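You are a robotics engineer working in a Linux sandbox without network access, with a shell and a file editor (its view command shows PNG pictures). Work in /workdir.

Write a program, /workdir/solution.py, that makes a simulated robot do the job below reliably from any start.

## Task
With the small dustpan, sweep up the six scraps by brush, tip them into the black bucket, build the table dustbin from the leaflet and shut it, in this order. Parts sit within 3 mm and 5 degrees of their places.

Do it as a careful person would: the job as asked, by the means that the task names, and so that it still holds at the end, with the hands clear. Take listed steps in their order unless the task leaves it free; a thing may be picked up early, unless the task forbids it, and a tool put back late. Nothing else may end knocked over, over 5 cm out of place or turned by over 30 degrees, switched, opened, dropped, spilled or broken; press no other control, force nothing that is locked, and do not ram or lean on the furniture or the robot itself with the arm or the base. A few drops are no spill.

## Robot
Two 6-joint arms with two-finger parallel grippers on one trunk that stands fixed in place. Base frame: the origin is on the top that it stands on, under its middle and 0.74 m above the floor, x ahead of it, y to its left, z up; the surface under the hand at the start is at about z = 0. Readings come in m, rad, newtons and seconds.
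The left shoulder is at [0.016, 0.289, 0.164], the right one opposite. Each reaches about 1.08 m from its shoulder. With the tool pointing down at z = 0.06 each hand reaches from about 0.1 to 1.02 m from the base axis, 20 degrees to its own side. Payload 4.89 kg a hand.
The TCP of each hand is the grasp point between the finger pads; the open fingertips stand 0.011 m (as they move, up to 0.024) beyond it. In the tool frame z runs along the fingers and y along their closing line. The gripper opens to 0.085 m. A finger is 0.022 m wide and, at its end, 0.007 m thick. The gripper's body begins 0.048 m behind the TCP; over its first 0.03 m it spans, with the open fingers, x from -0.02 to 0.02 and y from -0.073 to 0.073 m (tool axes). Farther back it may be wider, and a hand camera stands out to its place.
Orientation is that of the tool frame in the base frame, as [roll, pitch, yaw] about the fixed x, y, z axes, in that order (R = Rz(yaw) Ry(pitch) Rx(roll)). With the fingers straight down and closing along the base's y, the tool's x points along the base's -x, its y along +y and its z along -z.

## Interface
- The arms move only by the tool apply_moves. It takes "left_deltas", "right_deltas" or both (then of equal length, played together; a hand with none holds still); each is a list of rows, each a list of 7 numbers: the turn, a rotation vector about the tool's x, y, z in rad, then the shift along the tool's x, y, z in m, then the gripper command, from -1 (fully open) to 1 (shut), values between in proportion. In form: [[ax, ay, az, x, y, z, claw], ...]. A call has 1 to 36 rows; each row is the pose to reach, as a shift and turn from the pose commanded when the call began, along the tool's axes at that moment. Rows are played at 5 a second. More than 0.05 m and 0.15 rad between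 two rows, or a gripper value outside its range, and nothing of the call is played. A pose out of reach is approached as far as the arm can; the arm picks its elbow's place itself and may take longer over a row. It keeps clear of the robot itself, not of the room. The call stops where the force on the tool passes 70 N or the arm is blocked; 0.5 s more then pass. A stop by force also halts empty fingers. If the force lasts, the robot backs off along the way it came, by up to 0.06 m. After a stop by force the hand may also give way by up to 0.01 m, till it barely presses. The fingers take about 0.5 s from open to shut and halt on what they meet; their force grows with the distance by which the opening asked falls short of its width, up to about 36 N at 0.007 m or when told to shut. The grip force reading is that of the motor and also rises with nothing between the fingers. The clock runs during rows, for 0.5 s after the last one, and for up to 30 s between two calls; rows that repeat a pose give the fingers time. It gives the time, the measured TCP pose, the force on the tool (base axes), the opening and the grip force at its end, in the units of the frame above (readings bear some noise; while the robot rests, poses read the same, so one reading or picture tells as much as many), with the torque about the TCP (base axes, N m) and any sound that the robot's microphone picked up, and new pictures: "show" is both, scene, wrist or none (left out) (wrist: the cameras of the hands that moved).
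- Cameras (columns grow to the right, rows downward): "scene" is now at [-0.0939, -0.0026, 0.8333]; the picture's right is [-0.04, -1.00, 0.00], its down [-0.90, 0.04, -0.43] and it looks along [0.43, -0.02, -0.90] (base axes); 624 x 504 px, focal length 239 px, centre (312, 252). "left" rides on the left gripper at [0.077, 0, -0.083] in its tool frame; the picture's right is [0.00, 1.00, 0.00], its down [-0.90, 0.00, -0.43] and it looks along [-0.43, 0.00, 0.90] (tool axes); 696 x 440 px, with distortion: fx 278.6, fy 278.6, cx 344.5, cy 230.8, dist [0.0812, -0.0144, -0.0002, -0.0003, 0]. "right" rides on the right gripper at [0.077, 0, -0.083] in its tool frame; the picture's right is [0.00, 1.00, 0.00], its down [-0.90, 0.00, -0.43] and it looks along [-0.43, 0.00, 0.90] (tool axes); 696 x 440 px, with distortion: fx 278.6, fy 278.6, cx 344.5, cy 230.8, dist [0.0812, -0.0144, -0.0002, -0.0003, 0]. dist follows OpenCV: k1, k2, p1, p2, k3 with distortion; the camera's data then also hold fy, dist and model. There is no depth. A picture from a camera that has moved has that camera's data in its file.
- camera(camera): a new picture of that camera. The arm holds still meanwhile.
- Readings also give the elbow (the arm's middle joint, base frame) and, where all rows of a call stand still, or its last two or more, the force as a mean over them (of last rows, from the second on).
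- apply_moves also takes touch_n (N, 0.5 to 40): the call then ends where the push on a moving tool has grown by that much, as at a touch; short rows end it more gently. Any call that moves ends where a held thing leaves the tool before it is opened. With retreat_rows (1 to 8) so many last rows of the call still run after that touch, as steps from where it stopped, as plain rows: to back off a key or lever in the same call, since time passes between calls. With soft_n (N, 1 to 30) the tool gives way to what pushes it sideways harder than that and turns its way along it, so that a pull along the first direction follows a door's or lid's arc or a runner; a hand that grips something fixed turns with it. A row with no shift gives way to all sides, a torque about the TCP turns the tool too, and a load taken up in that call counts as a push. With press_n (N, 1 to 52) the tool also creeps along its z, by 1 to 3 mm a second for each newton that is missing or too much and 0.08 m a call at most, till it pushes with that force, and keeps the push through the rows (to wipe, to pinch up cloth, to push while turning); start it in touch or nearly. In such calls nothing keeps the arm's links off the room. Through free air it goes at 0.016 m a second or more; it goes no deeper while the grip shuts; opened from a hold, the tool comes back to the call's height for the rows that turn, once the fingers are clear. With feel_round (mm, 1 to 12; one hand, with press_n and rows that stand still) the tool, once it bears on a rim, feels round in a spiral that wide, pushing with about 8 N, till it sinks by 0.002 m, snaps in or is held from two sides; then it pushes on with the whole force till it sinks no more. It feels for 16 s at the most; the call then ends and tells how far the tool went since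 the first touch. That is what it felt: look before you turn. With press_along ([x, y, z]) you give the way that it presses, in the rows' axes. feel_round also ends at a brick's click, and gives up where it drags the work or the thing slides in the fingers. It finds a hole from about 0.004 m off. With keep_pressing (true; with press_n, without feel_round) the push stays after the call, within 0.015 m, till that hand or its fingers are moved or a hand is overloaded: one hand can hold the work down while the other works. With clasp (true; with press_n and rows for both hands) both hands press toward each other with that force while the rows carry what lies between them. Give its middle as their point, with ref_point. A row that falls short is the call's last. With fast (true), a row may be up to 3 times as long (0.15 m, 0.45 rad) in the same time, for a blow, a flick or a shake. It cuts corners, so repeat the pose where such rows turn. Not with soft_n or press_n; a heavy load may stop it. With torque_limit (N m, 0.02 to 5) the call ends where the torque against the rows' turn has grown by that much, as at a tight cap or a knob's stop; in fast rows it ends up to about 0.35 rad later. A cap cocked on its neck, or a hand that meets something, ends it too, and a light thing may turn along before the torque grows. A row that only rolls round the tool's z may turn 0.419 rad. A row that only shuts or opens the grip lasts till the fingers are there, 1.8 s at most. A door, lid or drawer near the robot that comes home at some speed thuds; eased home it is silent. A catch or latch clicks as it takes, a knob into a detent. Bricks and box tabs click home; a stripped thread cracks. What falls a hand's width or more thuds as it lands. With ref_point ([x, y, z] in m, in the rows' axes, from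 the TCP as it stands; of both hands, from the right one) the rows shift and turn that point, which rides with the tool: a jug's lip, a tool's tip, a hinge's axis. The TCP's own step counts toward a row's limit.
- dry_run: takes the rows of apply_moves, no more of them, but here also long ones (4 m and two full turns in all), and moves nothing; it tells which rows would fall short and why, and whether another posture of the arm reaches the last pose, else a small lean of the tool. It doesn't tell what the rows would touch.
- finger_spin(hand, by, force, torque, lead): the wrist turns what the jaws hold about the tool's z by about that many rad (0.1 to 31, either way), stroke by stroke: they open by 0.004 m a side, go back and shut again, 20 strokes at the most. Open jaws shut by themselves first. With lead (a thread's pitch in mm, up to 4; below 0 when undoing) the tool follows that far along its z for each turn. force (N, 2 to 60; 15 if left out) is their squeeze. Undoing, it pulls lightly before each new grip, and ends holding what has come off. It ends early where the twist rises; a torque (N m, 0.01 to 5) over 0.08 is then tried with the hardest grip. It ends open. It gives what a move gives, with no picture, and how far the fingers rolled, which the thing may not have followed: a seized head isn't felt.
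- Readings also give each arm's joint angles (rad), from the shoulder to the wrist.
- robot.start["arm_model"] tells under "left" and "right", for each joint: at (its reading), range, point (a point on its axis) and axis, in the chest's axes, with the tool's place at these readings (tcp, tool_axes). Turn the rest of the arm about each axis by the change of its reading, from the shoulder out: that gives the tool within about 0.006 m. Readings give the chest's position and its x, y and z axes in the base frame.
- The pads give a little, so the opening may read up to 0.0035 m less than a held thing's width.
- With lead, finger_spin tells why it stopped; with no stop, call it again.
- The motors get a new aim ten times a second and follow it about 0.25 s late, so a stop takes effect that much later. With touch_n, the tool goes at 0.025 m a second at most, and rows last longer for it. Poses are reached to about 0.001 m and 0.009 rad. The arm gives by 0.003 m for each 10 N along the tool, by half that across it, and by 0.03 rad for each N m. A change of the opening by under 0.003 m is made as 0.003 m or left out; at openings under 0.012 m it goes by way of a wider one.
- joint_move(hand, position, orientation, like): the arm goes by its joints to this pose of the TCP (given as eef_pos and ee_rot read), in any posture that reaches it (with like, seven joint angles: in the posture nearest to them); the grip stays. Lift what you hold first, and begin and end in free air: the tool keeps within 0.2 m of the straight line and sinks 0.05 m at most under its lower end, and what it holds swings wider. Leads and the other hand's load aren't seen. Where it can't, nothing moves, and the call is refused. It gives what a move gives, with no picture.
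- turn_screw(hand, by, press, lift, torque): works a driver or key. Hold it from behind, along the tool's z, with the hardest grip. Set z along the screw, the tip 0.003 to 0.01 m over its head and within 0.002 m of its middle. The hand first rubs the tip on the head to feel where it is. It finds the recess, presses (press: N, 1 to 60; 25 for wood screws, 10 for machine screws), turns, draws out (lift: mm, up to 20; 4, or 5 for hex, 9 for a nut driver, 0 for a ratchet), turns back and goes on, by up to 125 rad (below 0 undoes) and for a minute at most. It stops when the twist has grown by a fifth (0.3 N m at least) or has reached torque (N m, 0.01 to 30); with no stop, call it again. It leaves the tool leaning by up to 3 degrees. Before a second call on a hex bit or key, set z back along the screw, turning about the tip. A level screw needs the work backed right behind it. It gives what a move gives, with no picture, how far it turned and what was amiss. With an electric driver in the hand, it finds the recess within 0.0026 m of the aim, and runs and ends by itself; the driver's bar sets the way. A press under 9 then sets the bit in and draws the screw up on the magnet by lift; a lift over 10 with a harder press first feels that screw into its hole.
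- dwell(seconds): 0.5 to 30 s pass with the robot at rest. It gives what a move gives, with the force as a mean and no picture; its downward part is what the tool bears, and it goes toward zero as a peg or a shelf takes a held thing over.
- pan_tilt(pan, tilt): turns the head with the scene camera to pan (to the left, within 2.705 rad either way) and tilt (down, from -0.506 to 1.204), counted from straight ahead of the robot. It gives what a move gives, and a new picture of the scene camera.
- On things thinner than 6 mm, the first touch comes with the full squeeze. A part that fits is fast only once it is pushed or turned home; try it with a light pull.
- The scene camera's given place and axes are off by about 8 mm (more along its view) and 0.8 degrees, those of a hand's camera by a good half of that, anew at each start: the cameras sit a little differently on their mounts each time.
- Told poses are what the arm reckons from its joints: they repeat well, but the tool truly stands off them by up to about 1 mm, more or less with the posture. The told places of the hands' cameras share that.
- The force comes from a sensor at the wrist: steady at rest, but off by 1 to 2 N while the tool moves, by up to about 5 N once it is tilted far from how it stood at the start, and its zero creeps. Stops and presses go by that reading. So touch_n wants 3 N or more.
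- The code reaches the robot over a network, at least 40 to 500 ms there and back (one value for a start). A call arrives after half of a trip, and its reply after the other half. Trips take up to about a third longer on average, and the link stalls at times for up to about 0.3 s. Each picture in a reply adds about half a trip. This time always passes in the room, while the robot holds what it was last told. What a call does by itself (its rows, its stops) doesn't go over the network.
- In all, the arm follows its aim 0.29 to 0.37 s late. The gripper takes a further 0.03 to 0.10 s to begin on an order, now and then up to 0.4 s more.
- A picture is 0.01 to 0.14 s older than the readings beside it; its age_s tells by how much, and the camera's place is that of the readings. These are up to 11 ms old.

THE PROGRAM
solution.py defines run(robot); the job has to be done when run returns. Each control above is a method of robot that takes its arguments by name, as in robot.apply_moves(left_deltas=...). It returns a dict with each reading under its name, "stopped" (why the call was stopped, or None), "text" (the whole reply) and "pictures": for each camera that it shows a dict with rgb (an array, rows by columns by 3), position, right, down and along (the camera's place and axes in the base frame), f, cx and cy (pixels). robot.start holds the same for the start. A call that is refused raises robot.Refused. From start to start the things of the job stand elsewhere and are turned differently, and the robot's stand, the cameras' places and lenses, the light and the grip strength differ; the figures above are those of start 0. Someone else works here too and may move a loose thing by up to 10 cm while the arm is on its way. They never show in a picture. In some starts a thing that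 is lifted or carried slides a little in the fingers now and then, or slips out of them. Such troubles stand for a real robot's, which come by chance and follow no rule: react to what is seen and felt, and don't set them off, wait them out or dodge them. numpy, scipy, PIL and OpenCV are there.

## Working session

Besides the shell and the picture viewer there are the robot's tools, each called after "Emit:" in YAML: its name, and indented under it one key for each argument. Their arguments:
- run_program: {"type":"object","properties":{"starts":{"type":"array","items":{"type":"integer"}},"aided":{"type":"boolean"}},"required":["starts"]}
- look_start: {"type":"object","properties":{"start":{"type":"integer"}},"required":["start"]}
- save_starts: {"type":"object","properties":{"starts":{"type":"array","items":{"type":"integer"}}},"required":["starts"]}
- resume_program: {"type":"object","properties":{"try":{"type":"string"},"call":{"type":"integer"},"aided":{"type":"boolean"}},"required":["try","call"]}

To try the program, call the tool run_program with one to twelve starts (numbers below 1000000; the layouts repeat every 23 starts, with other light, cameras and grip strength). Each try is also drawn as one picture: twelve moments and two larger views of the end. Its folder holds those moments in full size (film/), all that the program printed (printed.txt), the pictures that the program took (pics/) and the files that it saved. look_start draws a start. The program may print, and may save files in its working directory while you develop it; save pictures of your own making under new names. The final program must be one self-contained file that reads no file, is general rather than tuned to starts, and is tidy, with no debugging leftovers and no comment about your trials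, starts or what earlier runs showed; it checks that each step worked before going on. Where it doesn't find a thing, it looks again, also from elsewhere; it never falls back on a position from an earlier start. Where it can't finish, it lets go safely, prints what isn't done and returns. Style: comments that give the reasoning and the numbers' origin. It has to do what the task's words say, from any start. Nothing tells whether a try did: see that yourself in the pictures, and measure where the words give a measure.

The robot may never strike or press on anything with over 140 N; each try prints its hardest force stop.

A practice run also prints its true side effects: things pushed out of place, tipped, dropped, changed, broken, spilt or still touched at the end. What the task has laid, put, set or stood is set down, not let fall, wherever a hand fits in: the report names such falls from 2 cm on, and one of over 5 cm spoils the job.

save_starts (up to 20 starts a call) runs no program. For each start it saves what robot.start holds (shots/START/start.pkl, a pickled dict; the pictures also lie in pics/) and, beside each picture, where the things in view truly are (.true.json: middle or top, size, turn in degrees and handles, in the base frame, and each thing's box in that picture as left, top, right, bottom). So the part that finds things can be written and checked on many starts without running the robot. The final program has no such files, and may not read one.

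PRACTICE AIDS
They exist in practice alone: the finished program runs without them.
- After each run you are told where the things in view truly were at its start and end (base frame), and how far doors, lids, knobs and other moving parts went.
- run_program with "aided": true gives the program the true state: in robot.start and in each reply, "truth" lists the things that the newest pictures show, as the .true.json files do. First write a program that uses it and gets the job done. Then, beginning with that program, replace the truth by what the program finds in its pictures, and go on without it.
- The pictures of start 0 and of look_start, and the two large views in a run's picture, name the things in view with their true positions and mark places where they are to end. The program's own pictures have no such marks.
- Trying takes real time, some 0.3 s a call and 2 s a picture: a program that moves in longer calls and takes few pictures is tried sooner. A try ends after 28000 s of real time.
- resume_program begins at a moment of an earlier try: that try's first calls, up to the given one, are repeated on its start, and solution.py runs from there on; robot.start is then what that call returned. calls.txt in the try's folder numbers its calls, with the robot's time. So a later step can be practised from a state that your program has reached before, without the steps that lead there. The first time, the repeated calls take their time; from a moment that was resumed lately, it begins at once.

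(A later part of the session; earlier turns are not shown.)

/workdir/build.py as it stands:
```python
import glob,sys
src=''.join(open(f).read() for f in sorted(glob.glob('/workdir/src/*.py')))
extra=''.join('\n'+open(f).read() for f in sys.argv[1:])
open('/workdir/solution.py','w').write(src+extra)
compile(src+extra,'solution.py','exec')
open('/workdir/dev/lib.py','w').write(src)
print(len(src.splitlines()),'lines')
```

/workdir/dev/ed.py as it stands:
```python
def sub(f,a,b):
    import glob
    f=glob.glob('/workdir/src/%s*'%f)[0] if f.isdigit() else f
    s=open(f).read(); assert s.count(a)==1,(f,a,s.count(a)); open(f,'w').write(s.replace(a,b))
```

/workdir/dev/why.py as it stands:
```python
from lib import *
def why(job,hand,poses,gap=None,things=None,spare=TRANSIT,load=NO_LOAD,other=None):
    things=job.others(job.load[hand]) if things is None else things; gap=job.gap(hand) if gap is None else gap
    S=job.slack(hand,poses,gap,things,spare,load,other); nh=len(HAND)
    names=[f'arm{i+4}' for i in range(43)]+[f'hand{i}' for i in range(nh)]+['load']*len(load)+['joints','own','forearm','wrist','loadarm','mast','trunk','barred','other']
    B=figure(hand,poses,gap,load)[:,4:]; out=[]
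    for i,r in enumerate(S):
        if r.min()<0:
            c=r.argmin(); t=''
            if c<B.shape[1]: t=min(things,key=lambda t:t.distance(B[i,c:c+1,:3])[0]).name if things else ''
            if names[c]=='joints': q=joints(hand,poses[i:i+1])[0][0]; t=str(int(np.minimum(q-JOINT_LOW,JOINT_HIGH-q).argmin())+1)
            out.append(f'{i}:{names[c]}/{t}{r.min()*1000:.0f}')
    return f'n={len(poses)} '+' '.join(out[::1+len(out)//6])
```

```bash
cd /workdir; for s in 2 11; do echo "=== $s"; sed -n '/######## topple/,$p' runs/061_start$s/log.txt | grep -v "^.\{12\} *\(feel\|hold\|grip\)" | cut -c1-170 | head -90; done
```

```text
=== 2
[  88   155] ######## topple collar
[  88   155] close_on collar <left w15 c0.59 at[ 24. -52.  35.] lean0>
[  93   165]  fu collar pic20 0.41/479 d[-0.1  1.1  0. ] 0.2deg (530.9 377.4 -0.0 y161 t0.0)  | true-mid [1. 0. 0.] y161.0 t0
[  97   172]  fu collar pic21 0.39/253 d[-0.1 -0.7 -0.3] 0.4deg (531.1 376.8 -0.5 y161 t0.5)  | true-mid [1. 0. 0.] y161.0 t0
[ 105   185] lose collar
[ 106   187] ######## FAILED collar the left hand fell 0.018 m and 0.00 rad short
[ 106   187] ######## topple brush
[ 106   187] find collar
[ 122   210]  locate collar 0.22 (467.9 375.1 0.0 y158 t0.0)  | true-mid [15. 46. 54.] y163.0 t90
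[ 122   210]  fallen collar pic 26 0.39 (492.7 450.1 60.4 y162 t89.0)  | true-mid [ 1. -0. -2.] y163.0 t90 24s
[ 122   210]  scan
[ 153   274]  locate collar 0.2 (529.6 473.6 0.0 y31 t0.0)  | true-mid [-48. -29.  54.] y163.0 t90
[ 153   274]  fallen collar pic 34 0.41 (492.8 450.1 60.5 y162 t88.7)  | true-mid [-0. -0. -2.] y163.0 t90 63s
[ 169   329]  locate collar 0.23 (470.4 376.1 -0.0 y-18 t0.0)  | true-mid [22. 69. 54.] y163.0 t90
[ 169   329]  fallen collar pic 38 0.41 (492.6 450.5 60.3 y163 t89.0)  | true-mid [ 1. -1. -2.] y163.0 t90 24s
[ 169   329] close_on brush <right w34 c0.33 at[ 0.  0. 55.] lean0>
[ 174   361]  fu brush pic39 0.74/95 d[0.3 0.4 0. ] 0.1deg (434.2 -292.1 -0.0 y-10 t0.0)  | true-mid [ 1.  0. 15.] y-10.0 t0
[ 178   368]  fu brush pic40 0.55/113 d[ 0.8  0.4 -0.2] 0.1deg (434.9 -291.9 -0.2 y-10 t0.2)  | true-mid [ 0. -0. 15.] y-10.0 t0
[ 186   384] lose brush
[ 187   386] ######## recover brush real 514
[ 187   386] find brush
[ 203   415]  locate brush 0.36 (391.7 -392.1 0.0 y-65 t0.0)  | true-mid [ 3.  2. -8.] y116.0 t104
[ 203   415]  fallen brush pic 45 0.5 (357.0 -408.5 26.9 y116 t100.0)  | true-mid [14.  7. -3.] y116.0 t104 12s
[ 203   415] close_on brush <right w54 c2.54 at[-11.  11.  27.] lean45>
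[ 208   438]  fu brush pic46 0.58/179 d[-2.5  6.7  0. ] 0.8deg (354.3 -401.4 26.9 y116 t100.0)  | true-mid [16. -0. -3.] y116.0 t104
[ 210   440]  fu brush pic47 0.48/183 d[0.1 0.  0. ] 0.1deg (354.4 -401.4 26.9 y115 t100.0)  | true-mid [16. -0. -3.] y116.0 t104
[ 214   447]  fu brush pic48 0.46/95 d[ 0.4 -1.5  0. ] 0.4deg (353.7 -403.3 27.0 y115 t99.8)  | true-mid [16.  2. -3.] y116.0 t100
[ 220   463] lose brush
[ 220   463] find brush
[ 238   491]  locate brush 0.25 (122.7 -481.9 0.0 y22 t0.0)  | true-mid [227. 185.  16.] y15.0 t90
[ 238   491]  fallen brush pic 52 0.57 (309.9 -306.6 42.0 y14 t89.7)  | true-mid [14.  3.  1.] y15.0 t90 12s
[ 238   491] close_on brush <right w54 c1.49 at[-15.   0.  27.] lean0>
[ 243   512]  fu brush pic53 0.57/189 d[-0.9 -0.2  0. ] 0.2deg (309.1 -307.0 42.0 y15 t89.7)  | true-mid [15.  3.  1.] y15.0 t90
[ 247   518]  fu brush pic54 0.46/187 d[0.4 0.3 0.1] 0.3deg (310.1 -306.6 42.2 y14 t89.7)  | true-mid [15.  3.  1.] y13.0 t89
[ 249   521] put right to(396.0 -183.4 42.0 y59 t90.0)
[ 259   535] lose brush
[ 259   535] find brush
[ 276   558]  locate brush 0.36 (418.0 -147.2 -0.0 y65 t0.0)  | true-mid [ 1. -1. 16.] y59.0 t90
[ 276   558]  fallen brush pic 60 0.54 (396.6 -183.7 43.1 y59 t90.3)  | true-mid [ 8. 12.  0.] y59.0 t90 12s
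[ 276   558] close_on brush <right w54 c1.47 at[-15.   0.  27.] lean0>
[ 281   581]  fu brush pic61 0.58/188 d[-0.1 -0.2  0. ] 0.2deg (396.6 -183.9 43.1 y59 t90.3)  | true-mid [ 9. 12.  0.] y59.0 t90
[ 285   588]  fu brush pic62 0.47/187 d[ 0.4  0.2 -0. ] 0.1deg (396.8 -184.0 43.2 y60 t90.6)  | true-mid [ 8. 13.  0.] y-131.0 t90
[ 287   590] put right to(286.0 -83.4 42.0 y59 t90.0)
[ 297   604] lose brush
[ 297   604] find brush
[ 317   636]  locate brush 0.31 (190.6 147.2 3.7 y88 t13.2)  | true-mid [ 123. -195.   13.] y59.0 t90
[ 317   636]  fallen brush pic 68 0.51 (286.3 -82.3 41.1 y61 t88.3)  | true-mid [ 7. 12.  1.] y59.0 t90 13s
[ 317   636] close_on brush <left w34 c1.72 at[-7.  0. 54.] lean30>
[ 325   665]  fu brush pic69 0.60/119 d[-2.  -3.8  0. ] 2.0deg (283.5 -85.6 41.1 y59 t88.3)  | true-mid [ 9. 15.  1.] y59.0 t90
[ 327   666]  fu brush pic70 0.58/119 d[-0.1  0.6  0. ] 0.0deg (283.4 -85.0 41.1 y59 t88.3)  | true-mid [ 9. 15.  1.] y59.0 t90
[ 331   673]  fu brush pic71 0.45/116 d[ 0.5  2.  -0. ] 0.9deg (284.4 -83.4 41.0 y60 t88.3)  | true-mid [ 9. 13.  1.] y165.0 t90
[ 337   689] lose brush
[ 337   689] find brush
[ 357   716]  locate brush 0.57 (252.8 -138.7 -0.0 y59 t0.0)  | true-mid [ 0.  1. 15.] y59.0 t0
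[ 357   716]  fallen brush pic 75 0.61 (253.5 -138.6 1.3 y59 t1.7)  | true-mid [ 0.  0. 13.] y59.0 t0 12s
[ 357   716] ######## RESULT brush (252.8 -138.7 -0.0 y59 t0.0)  | true-mid [ 0.  1. 15.] y59.0 t0 real 871
=== 11
[  72   136] ######## topple collar
[  72   136] close_on collar <left w15 c0.49 at[-24. -52.  35.] lean0>
[  77   149]  fu collar pic16 0.46/520 d[1.1 0.6 0. ] 0.2deg (480.0 419.9 0.0 y31 t0.0)  | true-mid [-1.  0. -0.] y31.0 t0
[  81   157]  fu collar pic17 0.40/310 d[ 0.6 -0.  -0.2] 0.2deg (480.3 419.8 -0.5 y31 t0.4)  | true-mid [-2.  0.  0.] y31.0 t0
[  91   185] lose collar
[  92   187] ######## recover collar real 241
[  92   187] find collar
[ 110   218]  locate collar 0.52 (489.7 524.3 -0.0 y-87 t0.0)  | true-mid [-1. -1.  0.] y-87.0 t0
[ 110   218]  fallen collar pic 22 0.54 (489.4 524.5 1.7 y-87 t1.4)  | true-mid [-0. -1. -1.] y-87.0 t0 26s
[ 110   218] ######## RESULT collar (489.7 524.3 -0.0 y-87 t0.0)  | true-mid [-1. -1.  0.] y-87.0 t0 real 299
[ 110   218] ######## topple brush
[ 110   218] close_on brush <left w34 c0.76 at[ 0.  0. 55.] lean0>
[ 118   263]  fu brush pic23 0.77/98 d[-0.6  1.6  0. ] 0.2deg (435.8 -291.1 -0.0 y-10 t0.0)  | true-mid [-1. -1. 15.] y-10.0 t0
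[ 122   270]  fu brush pic24 0.51/115 d[ 0.7  0.5 -0. ] 0.5deg (436.6 -290.4 -0.0 y-11 t0.2)  | true-mid [-2. -1. 15.] y-10.0 t0
[ 128   285] STOPPED stopped in row 4 (left hand): the held thing left the tool; the commanded pose is now the measured one
[ 128   285] HEARD thud
[ 128   285] RAISE Trouble the left hand stopped in row 4 (left hand): the held thing left the tool; the commanded pose is now the measured one in travel
[ 128   285] ######## FAILED brush the left hand stopped in row 4 (left hand): the held thing left the tool; the commanded pose is now the measured one
[ 128   285] lose brush
```

```bash
cd /workdir; for s in 7 16; do echo "=== $s"; sed -n '/######## topple/,$p' runs/061_start$s/log.txt | grep "####\|fallen\|close_on\|RAISE\|PRINT\|drag\|STOP\|put" | cut -c1-170 | head -60; done
```

```text
=== 7
[  73   152] ######## topple collar
[  73   152] close_on collar <left w15 c0.41 at[-24. -52.  35.] lean0>
[  91   194] ######## recover collar real 240
[ 111   226]  fallen collar pic 22 0.38 (554.6 475.6 59.4 y-148 t89.4)  | true-mid [ 0. -1. -1.] y-149.0 t90 24s
[ 143   298]  fallen collar pic 30 0.45 (411.3 539.1 75.5 y73 t136.9)  | true-mid [140. -71.  12.] y-149.0 t90 63s
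[ 159   347]  fallen collar pic 34 0.36 (498.8 544.8 77.9 y86 t136.0)  | true-mid [ 52. -74.   8.] y-149.0 t90 23s
[ 159   347] close_on collar <left w15 c2.87 at[ 61. -31.  37.] lean45>
[ 188   431]  fallen collar pic 40 0.46 (598.1 423.8 2.0 y-66 t1.9)  | true-mid [ 0. -0. -2.] y-66.0 t0 26s
[ 188   431] ######## RESULT collar (598.1 423.8 2.0 y-66 t1.9)  | true-mid [ 0. -0. -2.] y-66.0 t0 real 598
[ 188   431] ######## topple brush
[ 188   431] close_on brush <right w34 c0.31 at[ 0.  0. 55.] lean0>
[ 206   497] ######## recover brush real 648
[ 224   534]  fallen brush pic 47 0.57 (396.8 -396.8 0.7 y-158 t1.3)  12s
[ 224   534] ######## RESULT brush (397.2 -395.8 -0.0 y22 t0.0)  real 695
=== 16
[  72   145] ######## topple collar
[  72   145] close_on collar <left w15 c0.47 at[-24. -52.  35.] lean0>
[  82   172]  RAISE Trouble the fingers did not close as they should on the collar in close_on
[  82   172] PRINT Trouble: the fingers did not close as they should on the collar.
[  99   195]  fallen collar pic 20 0.54 (580.1 348.2 1.7 y-107 t1.3)  | true-mid [ 1.  0. -2.] y-107.0 t0 25s
[  99   195] close_on collar <left w15 c0.57 at[ 30. -52.  35.] lean0>
[ 117   257] ######## recover collar real 323
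[ 135   286]  fallen collar pic 27 0.43 (385.9 315.1 60.4 y-121 t88.8)  | true-mid [ 1. -1. -2.] y-121.0 t90 25s
[ 135   286] close_on collar <left w15 c2.50 at[ 61. -27.  33.] lean45>
[ 173   392]  fallen collar pic 34 0.54 (385.0 330.3 1.5 y-39 t1.1)  | true-mid [-0.  1. -1.] y-39.0 t0 27s
[ 173   392] ######## RESULT collar (384.9 330.2 -0.0 y-39 t0.0)  | true-mid [0. 1. 0.] y-39.0 t0 real 503
[ 173   392] ######## topple brush
[ 173   392] close_on brush <right w34 c0.55 at[ 0.  0. 55.] lean0>
[ 195   465] ######## recover brush real 567
[ 215   502]  fallen brush pic 41 0.53 (329.2 160.1 42.7 y-43 t89.9)  | true-mid [10. -9.  0.] y-28.0 t90 13s
[ 215   502] close_on brush <left w34 c2.28 at[-9.  0. 51.] lean45>
[ 253   592]  fallen brush pic 48 0.59 (272.1 103.3 0.5 y-122 t1.3)  | true-mid [ 0. -0. 14.] y-122.0 t0 12s
[ 253   592] ######## RESULT brush (272.9 103.0 0.0 y-122 t0.0)  | true-mid [ 0. -0. 15.] y-122.0 t0 real 705
```

```bash
cd /workdir; sed -n '/######## topple/,$p' runs/061_start16/log.txt | head -24 | cut -c1-190; cat src/56_grasps.py; cat src/41_parts.py
```

```text
[  72   145] ######## topple collar
[  72   145] close_on collar <left w15 c0.47 at[-24. -52.  35.] lean0>
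[  77   159]  fu collar pic16 0.44/488 d[ 0.6 -1.7  0. ] 0.1deg (506.4 284.3 0.0 y-94 t0.0)  | true-mid [-0.  1.  0.] y-93.0 t0
[  79   165]  feel left False left [-0.2  0.3  0.6] F [0. 1. 0.]
[  80   167]  grip left 0.0
[  82   172]  lose collar
[  82   172]  RAISE Trouble the fingers did not close as they should on the collar in close_on
[  82   172] PRINT Trouble: the fingers did not close as they should on the collar.
[  82   172] find collar
[  99   195]  locate collar 0.46 (579.9 348.1 0.0 y-107 t0.0)  | true-mid [ 1.  0. -0.] y-107.0 t0
[  99   195]  fallen collar pic 20 0.54 (580.1 348.2 1.7 y-107 t1.3)  | true-mid [ 1.  0. -2.] y-107.0 t0 25s
[  99   195] close_on collar <left w15 c0.57 at[ 30. -52.  35.] lean0>
[ 104   231]  fu collar pic21 0.39/480 d[ 0.1 -0.1  0. ] 0.1deg (580.0 347.9 0.0 y-107 t0.0)  | true-mid [ 0.  0. -0.] y-107.0 t0
[ 106   238]  feel left False left [ 0.2 -0.   0. ] F [0. 0. 0.]
[ 107   239]  grip left 14.8
[ 108   239]  fu collar pic22 0.42/337 d[-0.3 -0.4 -0.1] 0.2deg (579.6 347.9 0.0 y-107 t0.1)  | true-mid [ 1.  0. -0.] y-107.0 t0
[ 110   242] hold collar pic23 0.77/260 0.77/260  d[-0.4  0.1 -0.2] r[0.1 0.1 0. ] (580.1 347.8 24.8 y-107 t0.1)  | true-mid [ 1. -1.  0.] y-107.0 t0
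[ 116   255] lose collar
[ 117   257] ######## recover collar real 323
[ 117   257] find collar
[ 135   286]  locate collar 0.23 (440.0 277.0 0.0 y149 t0.0)  | true-mid [-45.  17.  54.] y-121.0 t90
[ 135   286]  fallen collar pic 27 0.43 (385.9 315.1 60.4 y-121 t88.8)  | true-mid [ 1. -1. -2.] y-121.0 t90 25s
[ 135   286] close_on collar <left w15 c2.50 at[ 61. -27.  33.] lean45>
[ 144   330]  fu collar pic28 0.34/598 d[ 1.5 -0.9  0. ] 1.7deg (387.1 313.7 60.4 y-120 t88.8)  | true-mid [-0.  0. -2.] y-121.0 t90
# ---------------------------------------------------------------------------------------
# Grasps.
# ---------------------------------------------------------------------------------------

# The tool's pose in the thing's frame, the width between the pads, the opening with which the
# hand comes, and a cost: 0 for a grasp as good as can be, about 1 for a poor one.
Grasp = collections.namedtuple("Grasp", "pose width opening cost")
LEANS = np.array([0, -15, 15, -30, 30, -45, 45]) * DEG


def pinches(place, heading, width, depths, leans=LEANS, cost=0.0, slant=0.0):
    """Grasps from above at a place (mm), closing along the y of a frame turned by the heading.
    The fingertips go beyond the place by one of the depths (mm, the best first), and the hand
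    leans about its closing line. Slant is the lean of the pinched wall itself."""
    frame = shift(*np.array(place) * MM) @ turn(z=heading) @ turn(x=slant) @ DOWN
    return [Grasp(frame @ turn(y=lean) @ turn(z=flip) @ shift(z=depth * MM - tip_reach(width * MM)), width * MM,
                  (width + 2 * play) * MM, cost + 0.15 * rank + 0.3 * (play < 5))
            for rank, depth in enumerate(depths) for lean in leans for flip in (0, math.pi) for play in (6, 3.5)]


def wall_pinches(wide, deep, top, width, depths, offsets=(0,), **more):
    """Pinches of each wall of a tube, whose walls' middles lie wide and deep apart. The thing's
    weight twists a pinch that is off the middle of a wall."""
    return [grasp for quarter in range(4) for offset in offsets
            for grasp in pinches(apply(turn(z=quarter * math.pi / 2), (offset, (deep, wide)[quarter % 2] / 2, top)),
                                 quarter * math.pi / 2, width, depths, cost=abs(offset) / 150 + 0.1 * (quarter % 2), **more)]


def all_round(middle, width, frame=np.eye(4), cost=0.0, depths=(7, 2, -3), offsets=(0, -4, 4)):
    """Pinches across the y of a frame, from every side: for small things, which may lie anyhow."""
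    return [grasp._replace(pose=shift(*np.array(middle) * MM) @ frame @ turn(y=angle) @ grasp.pose)
            for angle in np.arange(0, 360, 15) * DEG for offset in offsets
            for grasp in pinches((offset, 0, 0), 0, width, depths, leans=(0,), cost=cost + abs(offset) / 30)]


def fitting(grasps, *things):
    """The grasps in which the hand, open or shut, presses into the things with nothing but its pads' faces."""
    poses = np.array([grasp.pose for grasp in grasps])
    fine = np.ones(len(grasps), bool)
    for gaps, spare in (([grasp.opening for grasp in grasps], 1.5 * MM), ([grasp.width for grasp in grasps], -0.8 * MM)):
        for back in (0, 0.012, 0.03) if spare > 0 else (0,):
            room = distance_to(things, carried(poses @ shift(z=-back), hand_balls(gaps)), 0.05) - HAND[:, 5]
            fine &= room.min(1) > spare
    return list(itertools.compress(grasps, fine))


@functools.cache
def grasps_of(name):
    """The widths are those that the fingers read on the parts."""
    across_x, across_z = turn(z=math.pi / 2), turn(x=math.pi / 2)
    thing = Thing(name, KINDS[name].shape, np.eye(4))
    if name == "collar":      # by a wall and the ledge above it, beside the tenons; when toppled, by a tenon's shelf
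        shelves = [grasp._replace(pose=frame @ turn(y=math.pi / 2) @ grasp.pose)
                   for frame in TENONS.values() for grasp in pinches((-3.5, 0, 9), 0, 35, (14,), LEANS[:5], 1.5)]
        return fitting(wall_pinches(123, 103, 30, 15, (20, 15), (-24, 24, -30, 30)) + shelves, thing, open_lid())
    if name in TENONS:
        # On the bin a finger has no room behind the label, whose plate is wider than its body.
        # The other two can be taken by their whole length.
        middle, width, frame, cost = {"label": ((7, 0, 12), 42, np.eye(4), 0), "hook": ((8.5, 0, 15), 31, across_x, 0.5),
                                      "comb": ((7.5, 0, 15), 29, across_x, 0.5)}[name]
        wide = all_round(middle, width, frame, cost, (7, 3) if name == "label" else (4, 0), (0,))
        thickness = 16.6 if name == "label" else 14
        return fitting(wide + all_round((0, 0, 11), 30) + all_round((thickness / 2 - 7, 0, 11), thickness, across_x, 0.4)
                       + all_round((0, 0, 11), 22, across_z, 0.2), thing)
    return fitting({
        # Between its pockets the plinth has a block, which is over its middle.
        "plinth": lambda: pinches((0, 0, 20.5), math.pi / 2, 49, (6.5, 4.5), LEANS[:5]),
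        # In its pocket a roll stands out by little more than half, so it is best held by its ends.
        "roll": lambda: (all_round((0, 0, 12.5), 60, depths=(1, -2), offsets=(0,))
                         + all_round((0, 0, 12.5), 25, across_x, 0.5, depths=(5,), offsets=(0,))),
        "pod": lambda: [grasp for heading in np.arange(0, 180, 20) * DEG
                        for grasp in all_round((0, 0, 14), 28, turn(z=heading), depths=(2,), offsets=(0,))],
        # The shell's pinch takes in its flange; in the shell the bucket stands out by only 10 mm.
        "shell": lambda: wall_pinches(130.5, 110.5, 138, 6.5, (25,)),
        "bucket": lambda: wall_pinches(115, 95, 114, 3, (18, 8, 6), slant=-math.atan2(5, 114)),
        # The hoop droops out of a pinch that takes in less than two thirds of its height.
        "hoop": lambda: wall_pinches(124.3, 104.3, 12, 4.2, (8,), (0, -20, 20), leans=LEANS[:5]),
        # Where the pan's handle is out of reach, a wall will do; the fingers stay above the scraps.
        "pan": lambda: ([grasp for y in (120, 135) for grasp in pinches((0, y, 32), math.pi / 2, 17.5, (12,), cost=(y - 120) / 100)]
                        + [grasp for x in (-53.5, 53.5) for grasp in pinches((x, 66, 35), math.pi / 2, 3, (17,), cost=3)]),
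        # On its back the brush is taken from the bristles' side, and on its side between back and bristles.
        "brush": lambda: (pinches((0, 0, 42), 0, 33.5, (10, 6)) + pinches((0, 0, 38), 0, 33.5, (3,), LEANS[3:] + math.pi, 1)
                          + all_round((0, 0, 27), 54, across_z, 1, (5,), (0,))),
    }[name](), thing)


def open_lid():
    return Thing("lid", LID, HINGE @ turn(x=-LID_OPEN))


# The parts, measured in close pictures. Each has its origin in the middle of its foot.
POCKET = 38.25      # from the plinth's middle to that of a roll's pocket, in mm
PLINTH = Shape([Prism(130, 110, 0, 12, corner=22), Prism(120, 100, 12, 22, corner=17, wall=4, taper=-1),
                Prism(112, 80, 12, 20.5, role="recess"), Prism(30, 30, 12, 20.5, corner=15, role="recess"),
                Prism(49, 80, 12, 20.5, role="plain")]
               + [prism for side in (-1, 1) for prism in (
                   Prism(27.5, 62, 12, 20.5, x=side * POCKET, role="recess"),
                   Prism(112, 9, 12, 20.5, y=side * 35.5, role="plain"), Prism(4, 80, 12, 20.5, x=side * 54, role="plain"))])
LYING = shift(z=0.0127) @ turn(x=math.pi / 2)
ROLL = Shape([Prism(25.6, 25.6, -half, half, corner=12.8, frame=LYING) for half in (30, 12.1)], step=0.002)     # with its band
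POD = Shape([Prism(28, 28, 0.5, 23.4, corner=14, taper=0.5)], step=0.002)
SHELL = Shape([Prism(130, 110, 0, 138, corner=22, wall=3), Prism(137, 117, 124, 128, corner=25, wall=4),
               Prism(126, 106, 30, 34, corner=20, wall=12)], step=0.006)
BUCKET = Shape([Prism(118, 98, 0, 114, corner=17, wall=3, taper=5), Prism(106, 86, 0, 3, corner=10, role="plain"),
                Prism(104, 84, 0, 3, corner=9, role="recess")], step=0.006)
HOOP = Shape([Prism(128.5, 108.5, 0, 12, corner=22, wall=4.2)])
# The collar's hinge is on its +y side. The tenons are named after the clips that go on them,
# as the leaflet's view from the front has them; a clip's +x points away from the bin.
TENONS = {"hook": flat(-0.084, 0, math.pi), "comb": flat(0.084, 0, 0), "label": flat(0, -0.076, -math.pi / 2)}
COLLAR = Shape([Prism(138, 118, 0, 26, corner=25, wall=3), Prism(134, 114, 26, 30, corner=23, wall=13, taper=-2)]
               + [Prism(26, 35, 2, 5, x=-4, frame=frame) for frame in TENONS.values()]
               + [Prism(3.5, 16, 5, 20.5, taper=-1, frame=frame) for frame in TENONS.values()]
               + [Prism(12, 8, 30, 36, x=x, y=54, role="plain") for x in (-36, 36)])
HINGE = shift(0, 0.054, 0.032)
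LID_OPEN = 95.5 * DEG
LID = Shape([Prism(124, 101, -2, 1, y=-52.5, corner=18), Prism(36, 18, -2, 1, y=-112)], step=0.006)
CLIP = [Prism(14, 30, 0, 22), Prism(8.5, 20, -1, 0, frame=turn(x=math.pi), role="recess")]     # with its slot
COMB = Shape(CLIP + [Prism(15, 2.8, 13.5, 21.5, x=14.5, y=y) for y in np.linspace(-13.5, 13.5, 6)], step=0.002)
HOOK = Shape(CLIP + [Prism(17, 5, 13.5, 17, x=15.5, y=y) for y in (-11, 11)]
             + [Prism(4, 5, 17, 24, x=22, y=y) for y in (-11, 11)], step=0.002)
LABEL = Shape(CLIP + [Prism(2.6, 42, 2, 22, x=8.3)], [[(-7, -15, 16.5), (-7, 15, 16.5)]], step=0.002)
# The dustpan's origin is the middle of its lip, and its handle points along +y.
SLOPE = shift(0, 0.055, 0.034) @ turn(x=math.atan2(28, 52))
PAN = Shape([Prism(110, 81, 0, 3, y=60.5, role="plain"), Prism(110, 3, 0, 40, y=99.5, role="plain"),
             Prism(110, 20, -0.5, 0, y=10.5, frame=turn(x=0.14), role="plain"), Prism(17.5, 68, 25.5, 38, y=135, corner=2)]
            + [prism for x in (-53.5, 53.5) for prism in (
                Prism(3, 46, 0, 35, x=x, y=78, role="plain"), Prism(3, 27, 0, 20, x=x, y=42, role="plain"),
                Prism(3, 57, -6, 0, x=x, y=-28.5, frame=SLOPE, role="plain"))],
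            mirrored([(0, 0, 0), (55, 0, 0), (55, 101, 0), (0, 101, 0)])
            + mirrored([(55, 3, 6), (55, 55, 34), (55, 101, 40), (0, 101, 40)])
            + mirrored([(52, 3, 6), (52, 55, 34), (52, 98, 40), (0, 98, 40)])
            + mirrored([(0, 20, 3), (52, 20, 3), (52, 98, 3), (0, 98, 3)])
            + mirrored([(55, 101, 0), (55, 101, 40)]))
BRUSH = Shape([Prism(84, 33.5, 31, 51.5, corner=4), Prism(77, 26, 51.5, 54.5, corner=4, role="plain"),
               Prism(77, 28, 0, 31, taper=1)], step=0.003)
SCRAP = Shape([Prism(22, 22, 0, 13, corner=11)])
# The table has walls 15 mm behind its far and left edges; the arms keep off as if they stood at the edges.
TABLE, WALLS = (Shape([Prism(800, 1300, -20, 0, role="recess"), Prism(200, 1600, 0, 1000, x=500 + behind, role="plain"),
                       Prism(1200, 200, 0, 1000, y=750 + behind, role="plain")], step=0.012) for behind in (15, 0))
# The leaflet stands like a tent, with its printed side toward -x.
LEAFLET = Shape([Prism(20, 420, -280, 0, x=side * -10, frame=shift(z=0.265) @ turn(y=-side * 0.345), role="plain")
                 for side in (-1, 1)] + [Prism(204, 440, -3, -2, role="plain")],
                [[(-96, -210, 0), (-96, 210, 0), (0, 210, 265), (0, -210, 265), (-96, -210, 0)]], step=0.008)


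def inland(table, points):
    """How far points lie, seen from above, inside the edges of the table at this pose."""
    return ((0.4, 0.65) - np.abs(apply(inverse(table), points)[..., :2])).min(-1)


def gripper_shape(gap):
    """What the hand's own camera sees of the fingers: the pads and the links behind them."""
    tip, face = tip_reach(gap) / MM, gap / 2 / MM
    return Shape([Prism(wide, deep, tip - back, tip - front, y=side * (face + off + deep / 2), role="plain")
                  for side in (-1, 1) for wide, deep, back, front, off in
                  ((23, 8.5, 39, -0.5, -0.3), (18, 12, 45, 4, 4), (30, 22, 70, 30, 3), (42, 50, 100, 42, 6))])
```

```bash
cd /workdir; python3 - <<'EOF'
import sys; sys.path.insert(0,'dev')
from ed import sub
sub('62','''            if share > best:
                best, pose = share, thing.pose.copy()
''','''            if share > best + 0.04 * wide:      # a wide search has more chances to fit something else
                best, pose = share, thing.pose.copy()
''')
EOF
python3 build.py; cat dev/all.sh; grep -n "take_stock\|Chart" dev/fake.py; ls runs/061_start2 | head -20
```

```text
2897 lines
#!/bin/bash
export OMP_NUM_THREADS=1 OPENBLAS_NUM_THREADS=1; cd /workdir/dev; mkdir -p out
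echo ${@:-$(seq 0 22)} | tr ' ' '\n' | xargs -P2 -I{} sh -c 'timeout 500 python3 fake.py {} > out/{}.txt 2>&1'
for n in ${@:-$(seq 0 22)}; do uniq out/$n.txt; done | cut -c1-420
27:    def take_stock(s,chart):
82:lib.mount_error=lambda v:np.eye(4); lib.Chart=lambda *a:None
calls.txt
film
film.png
log.txt
looks.pkl
pics
printed.txt
solution.py
```

```bash
cd /workdir; cat src/80_build.py
```

```text
# ---------------------------------------------------------------------------------------
# Building, in the order of the leaflet. Seats are poses in the plinth's frame, whose -y is
# the bin's front; the heights are those at which the parts come to rest.
# ---------------------------------------------------------------------------------------

FLOOR, LEDGE, SHELL_TOP, COLLAR_FOOT, CLIP_FOOT = 0.012, 0.046, 0.150, 0.140, 0.145
UNCLICKED = 0.001      # how much higher a part rests before it has clicked
COLLAR_TOP = COLLAR_FOOT + 0.03
# A part that is down in its seat is held to 3 mm by the seat's walls (bucket and hoop, once the collar
# is on), and one that is not stands out by 8 mm or more. Pictures tell its place to some 2 mm.
SEAT_PLAY = 0.005
# The spots on which the two hands press for each click. A part clicks only under a straight
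# push, and the clips sit outside the bin's foot, so that the other hand must hold it down.
PRESS = {"shell": [[(side * 0.0635, 0, SHELL_TOP + UNCLICKED) for side in (-1, 1)],
                   [(0, side * 0.0535, SHELL_TOP + UNCLICKED) for side in (-1, 1)]],
         "collar": [[(side * 0.0595, 0, COLLAR_TOP + UNCLICKED) for side in (-1, 1)]],
         "hook": [[(-0.081, 0, CLIP_FOOT + 0.023), (0.0595, 0, COLLAR_TOP)]],
         "comb": [[(0.081, 0, CLIP_FOOT + 0.023), (-0.0595, 0, COLLAR_TOP)]],
         "label": [[(side * 0.003, -0.074, CLIP_FOOT + 0.023), (side * 0.0595, 0.005, COLLAR_TOP)] for side in (-1, 1)]}
PUSHES = (5, 10, 15, 20, 25, 30)      # N a hand; the task gives 6 to 30 N for push fits


def finished_bin(site):
    """The outside of the finished bin, with its lid open, at this pose of the plinth."""
    collar, lid = Thing("collar", COLLAR, site @ shift(z=COLLAR_FOOT)), open_lid()
    lid.move(collar.pose)
    return [Thing("shell", SHELL, site @ shift(z=FLOOR)), collar, lid] + [
        Thing(name, KINDS[name].shape, site @ shift(z=CLIP_FOOT) @ frame) for name, frame in TENONS.items()]


def lid_strokes(site):
    """Tool paths on which the front edge of the shut fingertips leads the lid down, 95 mm from
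    its hinge. They begin behind the open lid and end on the shut one."""
    hinge = site @ shift(z=COLLAR_FOOT) @ HINGE
    spots = [apply(turn(x=-angle), (0, -0.095, 0.001)) + (0, 0.011, 0) for angle in np.linspace(108, 0, 19) * DEG]
    return [np.array([hinge @ shift(*spot) @ turn(y=lean) @ turn(z=side * math.pi / 2) @ DOWN @ shift(z=-tip_reach(0)) for spot in spots])
            for lean in np.array([0, -15, 15]) * DEG for side in (-1, 1)]


class Builder(Sweeper):
    """Builds the bin and shuts it."""

    def __init__(self, robot):
        super().__init__(robot)
        self.clicked = []

    def press_poses(self, name, site, things):
        """Poses in which the shut fingertips of both hands bear on a part's spots, or None. The hands
        lean apart by the same angle, so that their pushes cancel but for the downward part. To keep off
        the lid they may lean a little askew; the table's friction takes the twist of that."""
        best = (np.inf, None)
        for spots, order, lean, skew in itertools.product(PRESS[name], (1, -1), np.array([12, 18, 25]) * DEG, (0, -0.2, 0.2)):
            spots, options = apply(site, spots)[::order], []
            for hand, spot, away in zip(HANDS, spots, spots - spots[::-1]):
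                leaning = flat(*spot[:2], math.atan2(away[1], away[0]) + skew, spot[2]) @ turn(y=lean) @ DOWN
                poses = np.array([leaning @ turn(z=roll) @ shift(z=-tip_reach(0)) for roll in np.arange(4) * math.pi / 2])
                free = np.min([self.slack(hand, poses @ shift(z=-back), 0, things, WORK).min(1) for back in (0.008, 0.04)], 0) > 0
                # Shut, the fingertips are 22 by 14 mm; they bear best with their long side across the lean.
                options.append([(0.3 * (i % 2 == 0) + 0.05 * abs(joints(hand, poses)[0][i, 5]), poses[i], figure(hand, poses[i:i + 1], 0)[0])
                                for i in np.flatnonzero(free)])
            for left, right in itertools.product(*options):
                gap = ball_gaps(left[2], right[2])
                cost = left[0] + right[0] + 2 * lean + 5 * abs(skew) + 20 * max(0.07 - gap, 0)
                if gap > ARMS_APART + 0.003 and cost < best[0]:
                    best = (cost, {"left": left[1], "right": right[1]})
        return best[1]

    def lid_stroke(self, site, things):
        """A hand and its path for shutting the lid, or None."""
        for path, hand in itertools.product(lid_strokes(site), HANDS):
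            poses = np.concatenate([[shift(z=0.04) @ path[0]], path[:-1], [shift(z=0.05) @ path[-1]]])
            if self.slack(hand, poses, 0, [thing for thing in things if thing.name != "lid"], WORK).min() > 0:
                return hand, path
        return None

    def choose_site(self):
        """A pose for the plinth at which both hands can work on the bin, and the loose things that
        lie too near it. Best is the middle of the table, with the bin's front toward the robot."""
        plinth = self.named("plinth")
        outline = np.mgrid[-0.065:0.066:0.01, -0.055:0.056:0.01, 0:1].T.reshape(-1, 3)
        sites = [(-0.8, plinth.pose @ turn(z=flip)) for flip in FLIPS] + [
            (0, flat(x, y, yaw * DEG)) for x in np.arange(0.2, 0.39, 0.02) for y in np.arange(-0.12, 0.13, 0.02) for yaw in (-90, -70, -110)]
        ranked = []
        for cost, site in sites:
            # The parts that go on after the shell must still be within reach beside it.
            near = [thing for thing in self.in_sight(plinth) if thing.room(apply(site, outline)).min()
                    < (0.05 if thing.name in TENONS else 0.008 if thing.name in ("roll", "pod", "lid") else 0.025)]
            near = [thing for thing in near if thing.name != "lid"]
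            # The shoulders swing 0.22 m round the arms' columns, at the height of the bin.
            between = all(norm(site[:2, 3] - (SHOULDER * MIRROR[hand])[:2]) > 0.35 for hand in HANDS)
            if between and all(thing.loose for thing in near):
                cost += 4 * norm(site[:2, 3] - (0.29, 0)) + 0.8 * wrap(yaw_of(site) + math.pi / 2) ** 2
                ranked.append((cost + sum(0.6 + 3 * thing.shape.radius for thing in near), site, near))
        for _, site, near in sorted(ranked, key=lambda entry: entry[0])[:60]:
            fixed = [thing for thing in self.things if not thing.loose and thing.name != "lid"]
            whole = finished_bin(site)
            if self.lid_stroke(site, fixed + whole) and all(
                    self.press_poses(name, site, fixed + (whole[:1] if name == "shell" else whole)) for name in PRESS):
                return site, near
        raise NoWay("there is no place at which both hands can build the bin")

    def lay_plinth(self):
        self.catch_up()
        plinth = self.named("plinth")
        site, near = self.choose_site()
        self.reserved["bin"] = [Thing("site", Shape([Prism(200, 180, 0, 150)]), site)]
        for thing in near:
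            self.put_aside(thing)
        if not same_place("plinth", plinth.pose, site, 0.005, 0.1):
            self.bring(plinth, [lowering(site @ turn(z=flip)) for flip in FLIPS])
        plinth.pose = min((plinth.pose @ turn(z=flip) for flip in FLIPS), key=lambda pose: apart(pose, site)[1])
        plinth.loose = False

    def seat(self, thing, seats, entry, shorts=(0,), guide=None):
        """Puts a part on the bin, at any of its seats, and sees that it lies there. It meets its seat
        at the entry height; where the fingers have no room it is let go one of the shorts above it."""
        plinth = self.named("plinth")

        def tracks():
            return [lowering(plinth.pose @ shift(z=short) @ seat, entry - short, 100 * short) for seat in seats for short in shorts]

        def once(whim):
            self.stand_up(thing)
            if self.named("bucket") in self.toppled:      # it may have spilled the scraps
                self.sweep()
            # A part that slipped out just over its seat may have dropped into it. After the bucket's long fall that won't do.
            for seat in seats if thing.name != "bucket" else ():
                if same_place(thing.name, thing.pose, plinth.pose @ seat, SEAT_PLAY, 5 * DEG) and self.sits(thing, seat):
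                    return
            planned = tracks()
            way = self.take(thing, planned, whim)
            chosen, self.heard = [track is way.track for track in planned].index(True), ""
            self.put(way.hand, tracks()[chosen], plinth, guide and self.named(guide))
            if not self.sits(thing, seats[chosen // len(shorts)], way.hand):
                raise Trouble(f"the {thing.name} does not sit in its place")

        if thing.loose:
            self.heard = ""
            self.persist(once, 6)
            plinth.riders.append(thing)
            thing.loose = False

    def sits(self, thing, seat, hand=None):
        """Whether a part lies in its seat, as seen from three sides; the first may be that
        of the hand which let it go. The same pictures fix the bin's pose anew."""
        plinth, tilt = self.named("plinth"), min(0.004 / thing.shape.radius, 0.15)
        thing.put(plinth.pose @ seat)
        views = [self.look(hand)] if hand else []
        views += self.look_at(thing.middle(), 0.2, 3 - len(views))
        self.missing = [other for other in self.missing if other not in (thing, plinth)]
        if not self.follow_up(plinth, views, ON_TABLE):
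            self.lose(plinth)
        fits = []
        for doubt in ((0.002, 0.002, 0, 0, 0, tilt / 2), (0.004, 0.004, 0.004, tilt, tilt, tilt)):
            thing.put(plinth.pose @ seat)
            fits.append((fit(thing, views, self.in_sight(), doubt)[0], thing.pose.copy()))
        # That it lies askew is believed only if that suits the pictures clearly better.
        share, pose = fits[int(fits[1][0] > fits[0][0] + 0.15)]
        thing.put(pose)
        if share < THERE:
            self.lose(thing)
        if thing in self.missing or not same_place(thing.name, thing.pose, plinth.pose @ seat, SEAT_PLAY, 5 * DEG):
            return False
        if thing.name in PRESS:      # these have no play, so their seat is known better than a picture tells
            thing.put(plinth.pose @ seat)
        return True

    def press(self, name):
        """Presses on a part's spots with both hands, harder step by step, until it clicks."""
        poses = self.press_poses(name, self.named("plinth").pose, self.things)
        if not poses:
            raise NoWay(f"the hands have no room to press the {name}")
        first, second = RANDOM.permutation(HANDS)
        for hand in (first, second):
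            self.grip(hand, 0)
            self.travel(hand, poses[hand] @ shift(z=-0.04), then=[poses[hand]], other_stays=hand == second)
        for hand in HANDS:
            self.feel(hand, poses[hand] @ shift(z=-0.005), force=3)
        try:
            for push in PUSHES:
                self.send({hand: np.tile(np.eye(4), (8, 1, 1)) for hand in HANDS}, press_n=push)
                if "snap" in self.heard:
                    break
        finally:
            # Both let go together, or the one that stayed might tip the bin.
            self.send({hand: np.array([shift(z=-back) for back in (0.004, 0.012, 0.025, 0.045)]) for hand in HANDS})

    def click(self, thing):
        def once(_):
            if "snap" not in self.heard:
                self.press(thing.name)
            if "snap" not in self.heard:
                self.follow_up(self.named("plinth"), self.look_at(thing.middle(), 0.25), ON_TABLE)
                raise Trouble(f"the {thing.name} does not click")
        if thing in self.clicked:
            return
        self.persist(once, 3)
        self.clicked.append(thing)
        thing.move(shift(z=-UNCLICKED))
        if "pop" in self.heard and thing.name != "shell":
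            # A joint below has come apart; a push on the collar shuts both that there are.
            self.heard = ""
            self.press("collar")

    def lay_rolls(self):
        # The right pocket is filled first, with the roll that lies farther right, or with the one that is in it already.
        rolls = sorted((thing for thing in self.things if thing.name == "roll"), key=lambda roll: (roll.loose, roll.middle()[1]))
        places = sorted((-POCKET * MM, POCKET * MM), key=lambda x: apply(self.named("plinth").pose, (x, 0, 0))[1])
        for roll, x in zip(rolls, places):
            self.seat(roll, [flat(x, 0, flip, FLOOR + 0.0125) @ turn(y=rolled) @ shift(z=-0.0125)
                             for flip in FLIPS for rolled in np.array([0, -30, 30]) * DEG], 0.01, (0, 0.004))

    def lay_pod(self):
        self.seat(self.named("pod"), [flat(0, 0, yaw, FLOOR) for yaw in np.arange(0, 360, 30) * DEG], 0.01)

    def fit_shell(self):
        self.seat(self.named("shell"), [flat(0, 0, flip, FLOOR + UNCLICKED) for flip in FLIPS], 0.01)
        self.click(self.named("shell"))

    def hang_bucket(self):
        self.seat(self.named("bucket"), [flat(0, 0, flip, LEDGE) for flip in FLIPS], SHELL_TOP - LEDGE)

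    def lay_hoop(self):
        # The inner finger would meet the bucket's rim, 2 mm below the hoop's top, before the hoop is down.
        self.seat(self.named("hoop"), [flat(0, 0, flip, SHELL_TOP) for flip in FLIPS], 0.01, (0.0075, 0.0085), guide="bucket")

    def fit_collar(self):
        self.seat(self.named("collar"), [shift(z=COLLAR_FOOT + UNCLICKED)], 0.021, guide="hoop")
        self.click(self.named("collar"))

    def fit_clip(self, name):
        self.seat(self.named(name), [shift(z=CLIP_FOOT + UNCLICKED) @ TENONS[name]], 0.015, (0.0015, 0.004))
        self.click(self.named(name))

    def shut_lid(self, whim):
        plinth, lid = self.named("plinth"), self.named("lid")
        if not self.follow_up(plinth, self.look_at(lid.pose[:3, 3], 0.28), ON_TABLE):
            self.find(plinth)
        stroke = self.lid_stroke(plinth.pose, self.things)
        if not stroke:
            raise NoWay("no hand has room to shut the lid")
        hand, path = stroke
        self.grip(hand, 0)
        self.travel(hand, shift(z=0.04) @ path[0], then=path)
        self.feel(hand, path[0])
        self.play(hand, lines(path[:-1], 0.005), touch_n=10)
        self.feel(hand, shift(z=-0.003) @ path[-1], 0.002, 4 + 8 * whim)
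        self.glide(hand, shift(z=0.06) @ self.pose(hand))
        # Of all its angles, the lid is taken to stand at the one that suits the pictures best.
        hinge = self.named("collar").pose @ HINGE
        lid.put(hinge)
        views, fits = self.look_at(lid.middle(), 0.25, 2, (50,)), []
        for angle in np.arange(0, 100, 8) * DEG:
            lid.put(hinge @ turn(x=-angle))
            fits.append((fit(lid, views, self.in_sight(), (0.001, 0.001, 0.001, 0.05, 0, 0), hinge)[0], lid.pose.copy()))
        lid.put(max(fits, key=lambda entry: entry[0])[1])
        if apart(lid.pose, hinge)[1] > 4 * DEG:
            raise Trouble("the lid still stands open")
```

```bash
cd /workdir; sed -n 20,45p dev/fake.py | cut -c1-200; sed -i 's/lib.Chart=lambda \*a:None/lib.Chart=lambda *a,**k:None/' dev/fake.py; time dev/all.sh 3 12
```

```text
            if norm(D[:,:3,3]).max()>0.05 or norm(rotvec(D)).max()>0.15: raise Refused('row too long')
            p=shift(*r[h+'_eef_pos']); p[:3,:3]=Rotation.from_euler('xyz',r[h+'_ee_rot']).as_matrix(); s.path=(h,p@Q); p=p@P[-1]
            r[h+'_eef_pos']=p[:3,3]; r[h+'_ee_rot']=Rotation.from_matrix(p[:3,:3]).as_euler('xyz'); r[h+'_finger_gap']=max((1-R[-1,6])/2*FULL_GAP,s.width[h])
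        s.r=r; return r
class Job(Builder):
    def __init__(s,robot,n): super().__init__(robot); s.n=n; s.pics=0; s.picks=[]; s.true=np.array(pickle.load(open(f'/workdir/dev/cal/s{n}.pkl','rb'))); s.strokes=0
    def look(s,hand): s.pics+=1; return types.SimpleNamespace(fingers=[Thing('f',None,s.pose(hand))],camera=np.eye(4))
    def take_stock(s,chart):
        s.things=world(s.n); s.table=s.named('table'); s.named('collar').riders=[s.named('lid')]
        if s.n==4: s.named('pan').put(flat(0.135,-0.635,165*DEG+math.pi)@shift(0,-0.0855))
    def follow_up(s,*a,**k): return True
    def inspect(s,t): s.look_at(t.middle(),0.17,3,(35,50)); s.inspected.append(t)
    def find(s,t): s.missing.remove(t)
    def litter(s,*a): return list(s.true)
    def pan_is_empty(s): return True
    def close_on(s,t,w):
        s.robot.width[w.hand]=0; g=s.grip
        def grip(h,gap):
            if gap==0: s.robot.width[h]=w.grasp.width
            return g(h,gap)
        s.grip=grip
        try: super().close_on(t,w)
        finally: del s.grip
        s.picks.append(f'{t.name}:{w.hand[0]}{round(lean_of(s.pose(w.hand))/DEG)}/{round(lean_of(w.track.poses[-1]@w.grasp.pose)/DEG)}')
    def stage(s,thing,tracks,starts,ends,*a):
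        r=super().stage(thing,tracks,starts,ends,*a)
--- 3
  HIT left ['travel', 'put', 'once', 'persist'] n=3 0:other/-17 1:other/-20 2:other/-20
  HIT left ['travel', 'put', 'once', 'persist'] n=11 0:other/-19 1:other/-15 2:other/-10 3:other/-3
158s calls 527 rows 5317 pics 176 strokes 6 site 0.28 0.02 -90 pan:l0/0 brush:r14/15 bucket:l15/15 pan:r30/42 pan:r30/30 shell:r0/0 plinth:l0/0 roll:l0/0 roll:l0/0 pod:r1/0 shell:r0/0 bucket:r3/3 hoop:l0/0 collar:l0/0 hook:l13/15 comb:r15/15 label:r0/0 label:r45/45 label:r0/0
--- 12
111s calls 514 rows 5208 pics 168 strokes 7 site 0.24 -0.02 -90 pod:r1/0 pan:r17/15 brush:r30/30 bucket:l3/3 pan:r30/42 plinth:r0/0 roll:r0/0 roll:r30/0 pod:r0/0 shell:l0/0 bucket:r3/3 hoop:l0/0 collar:l0/0 hook:r15/15 comb:r13/15 label:r30/60 label:r0/0
real	2m38.701s
user	4m27.540s
sys	0m0.944s
```

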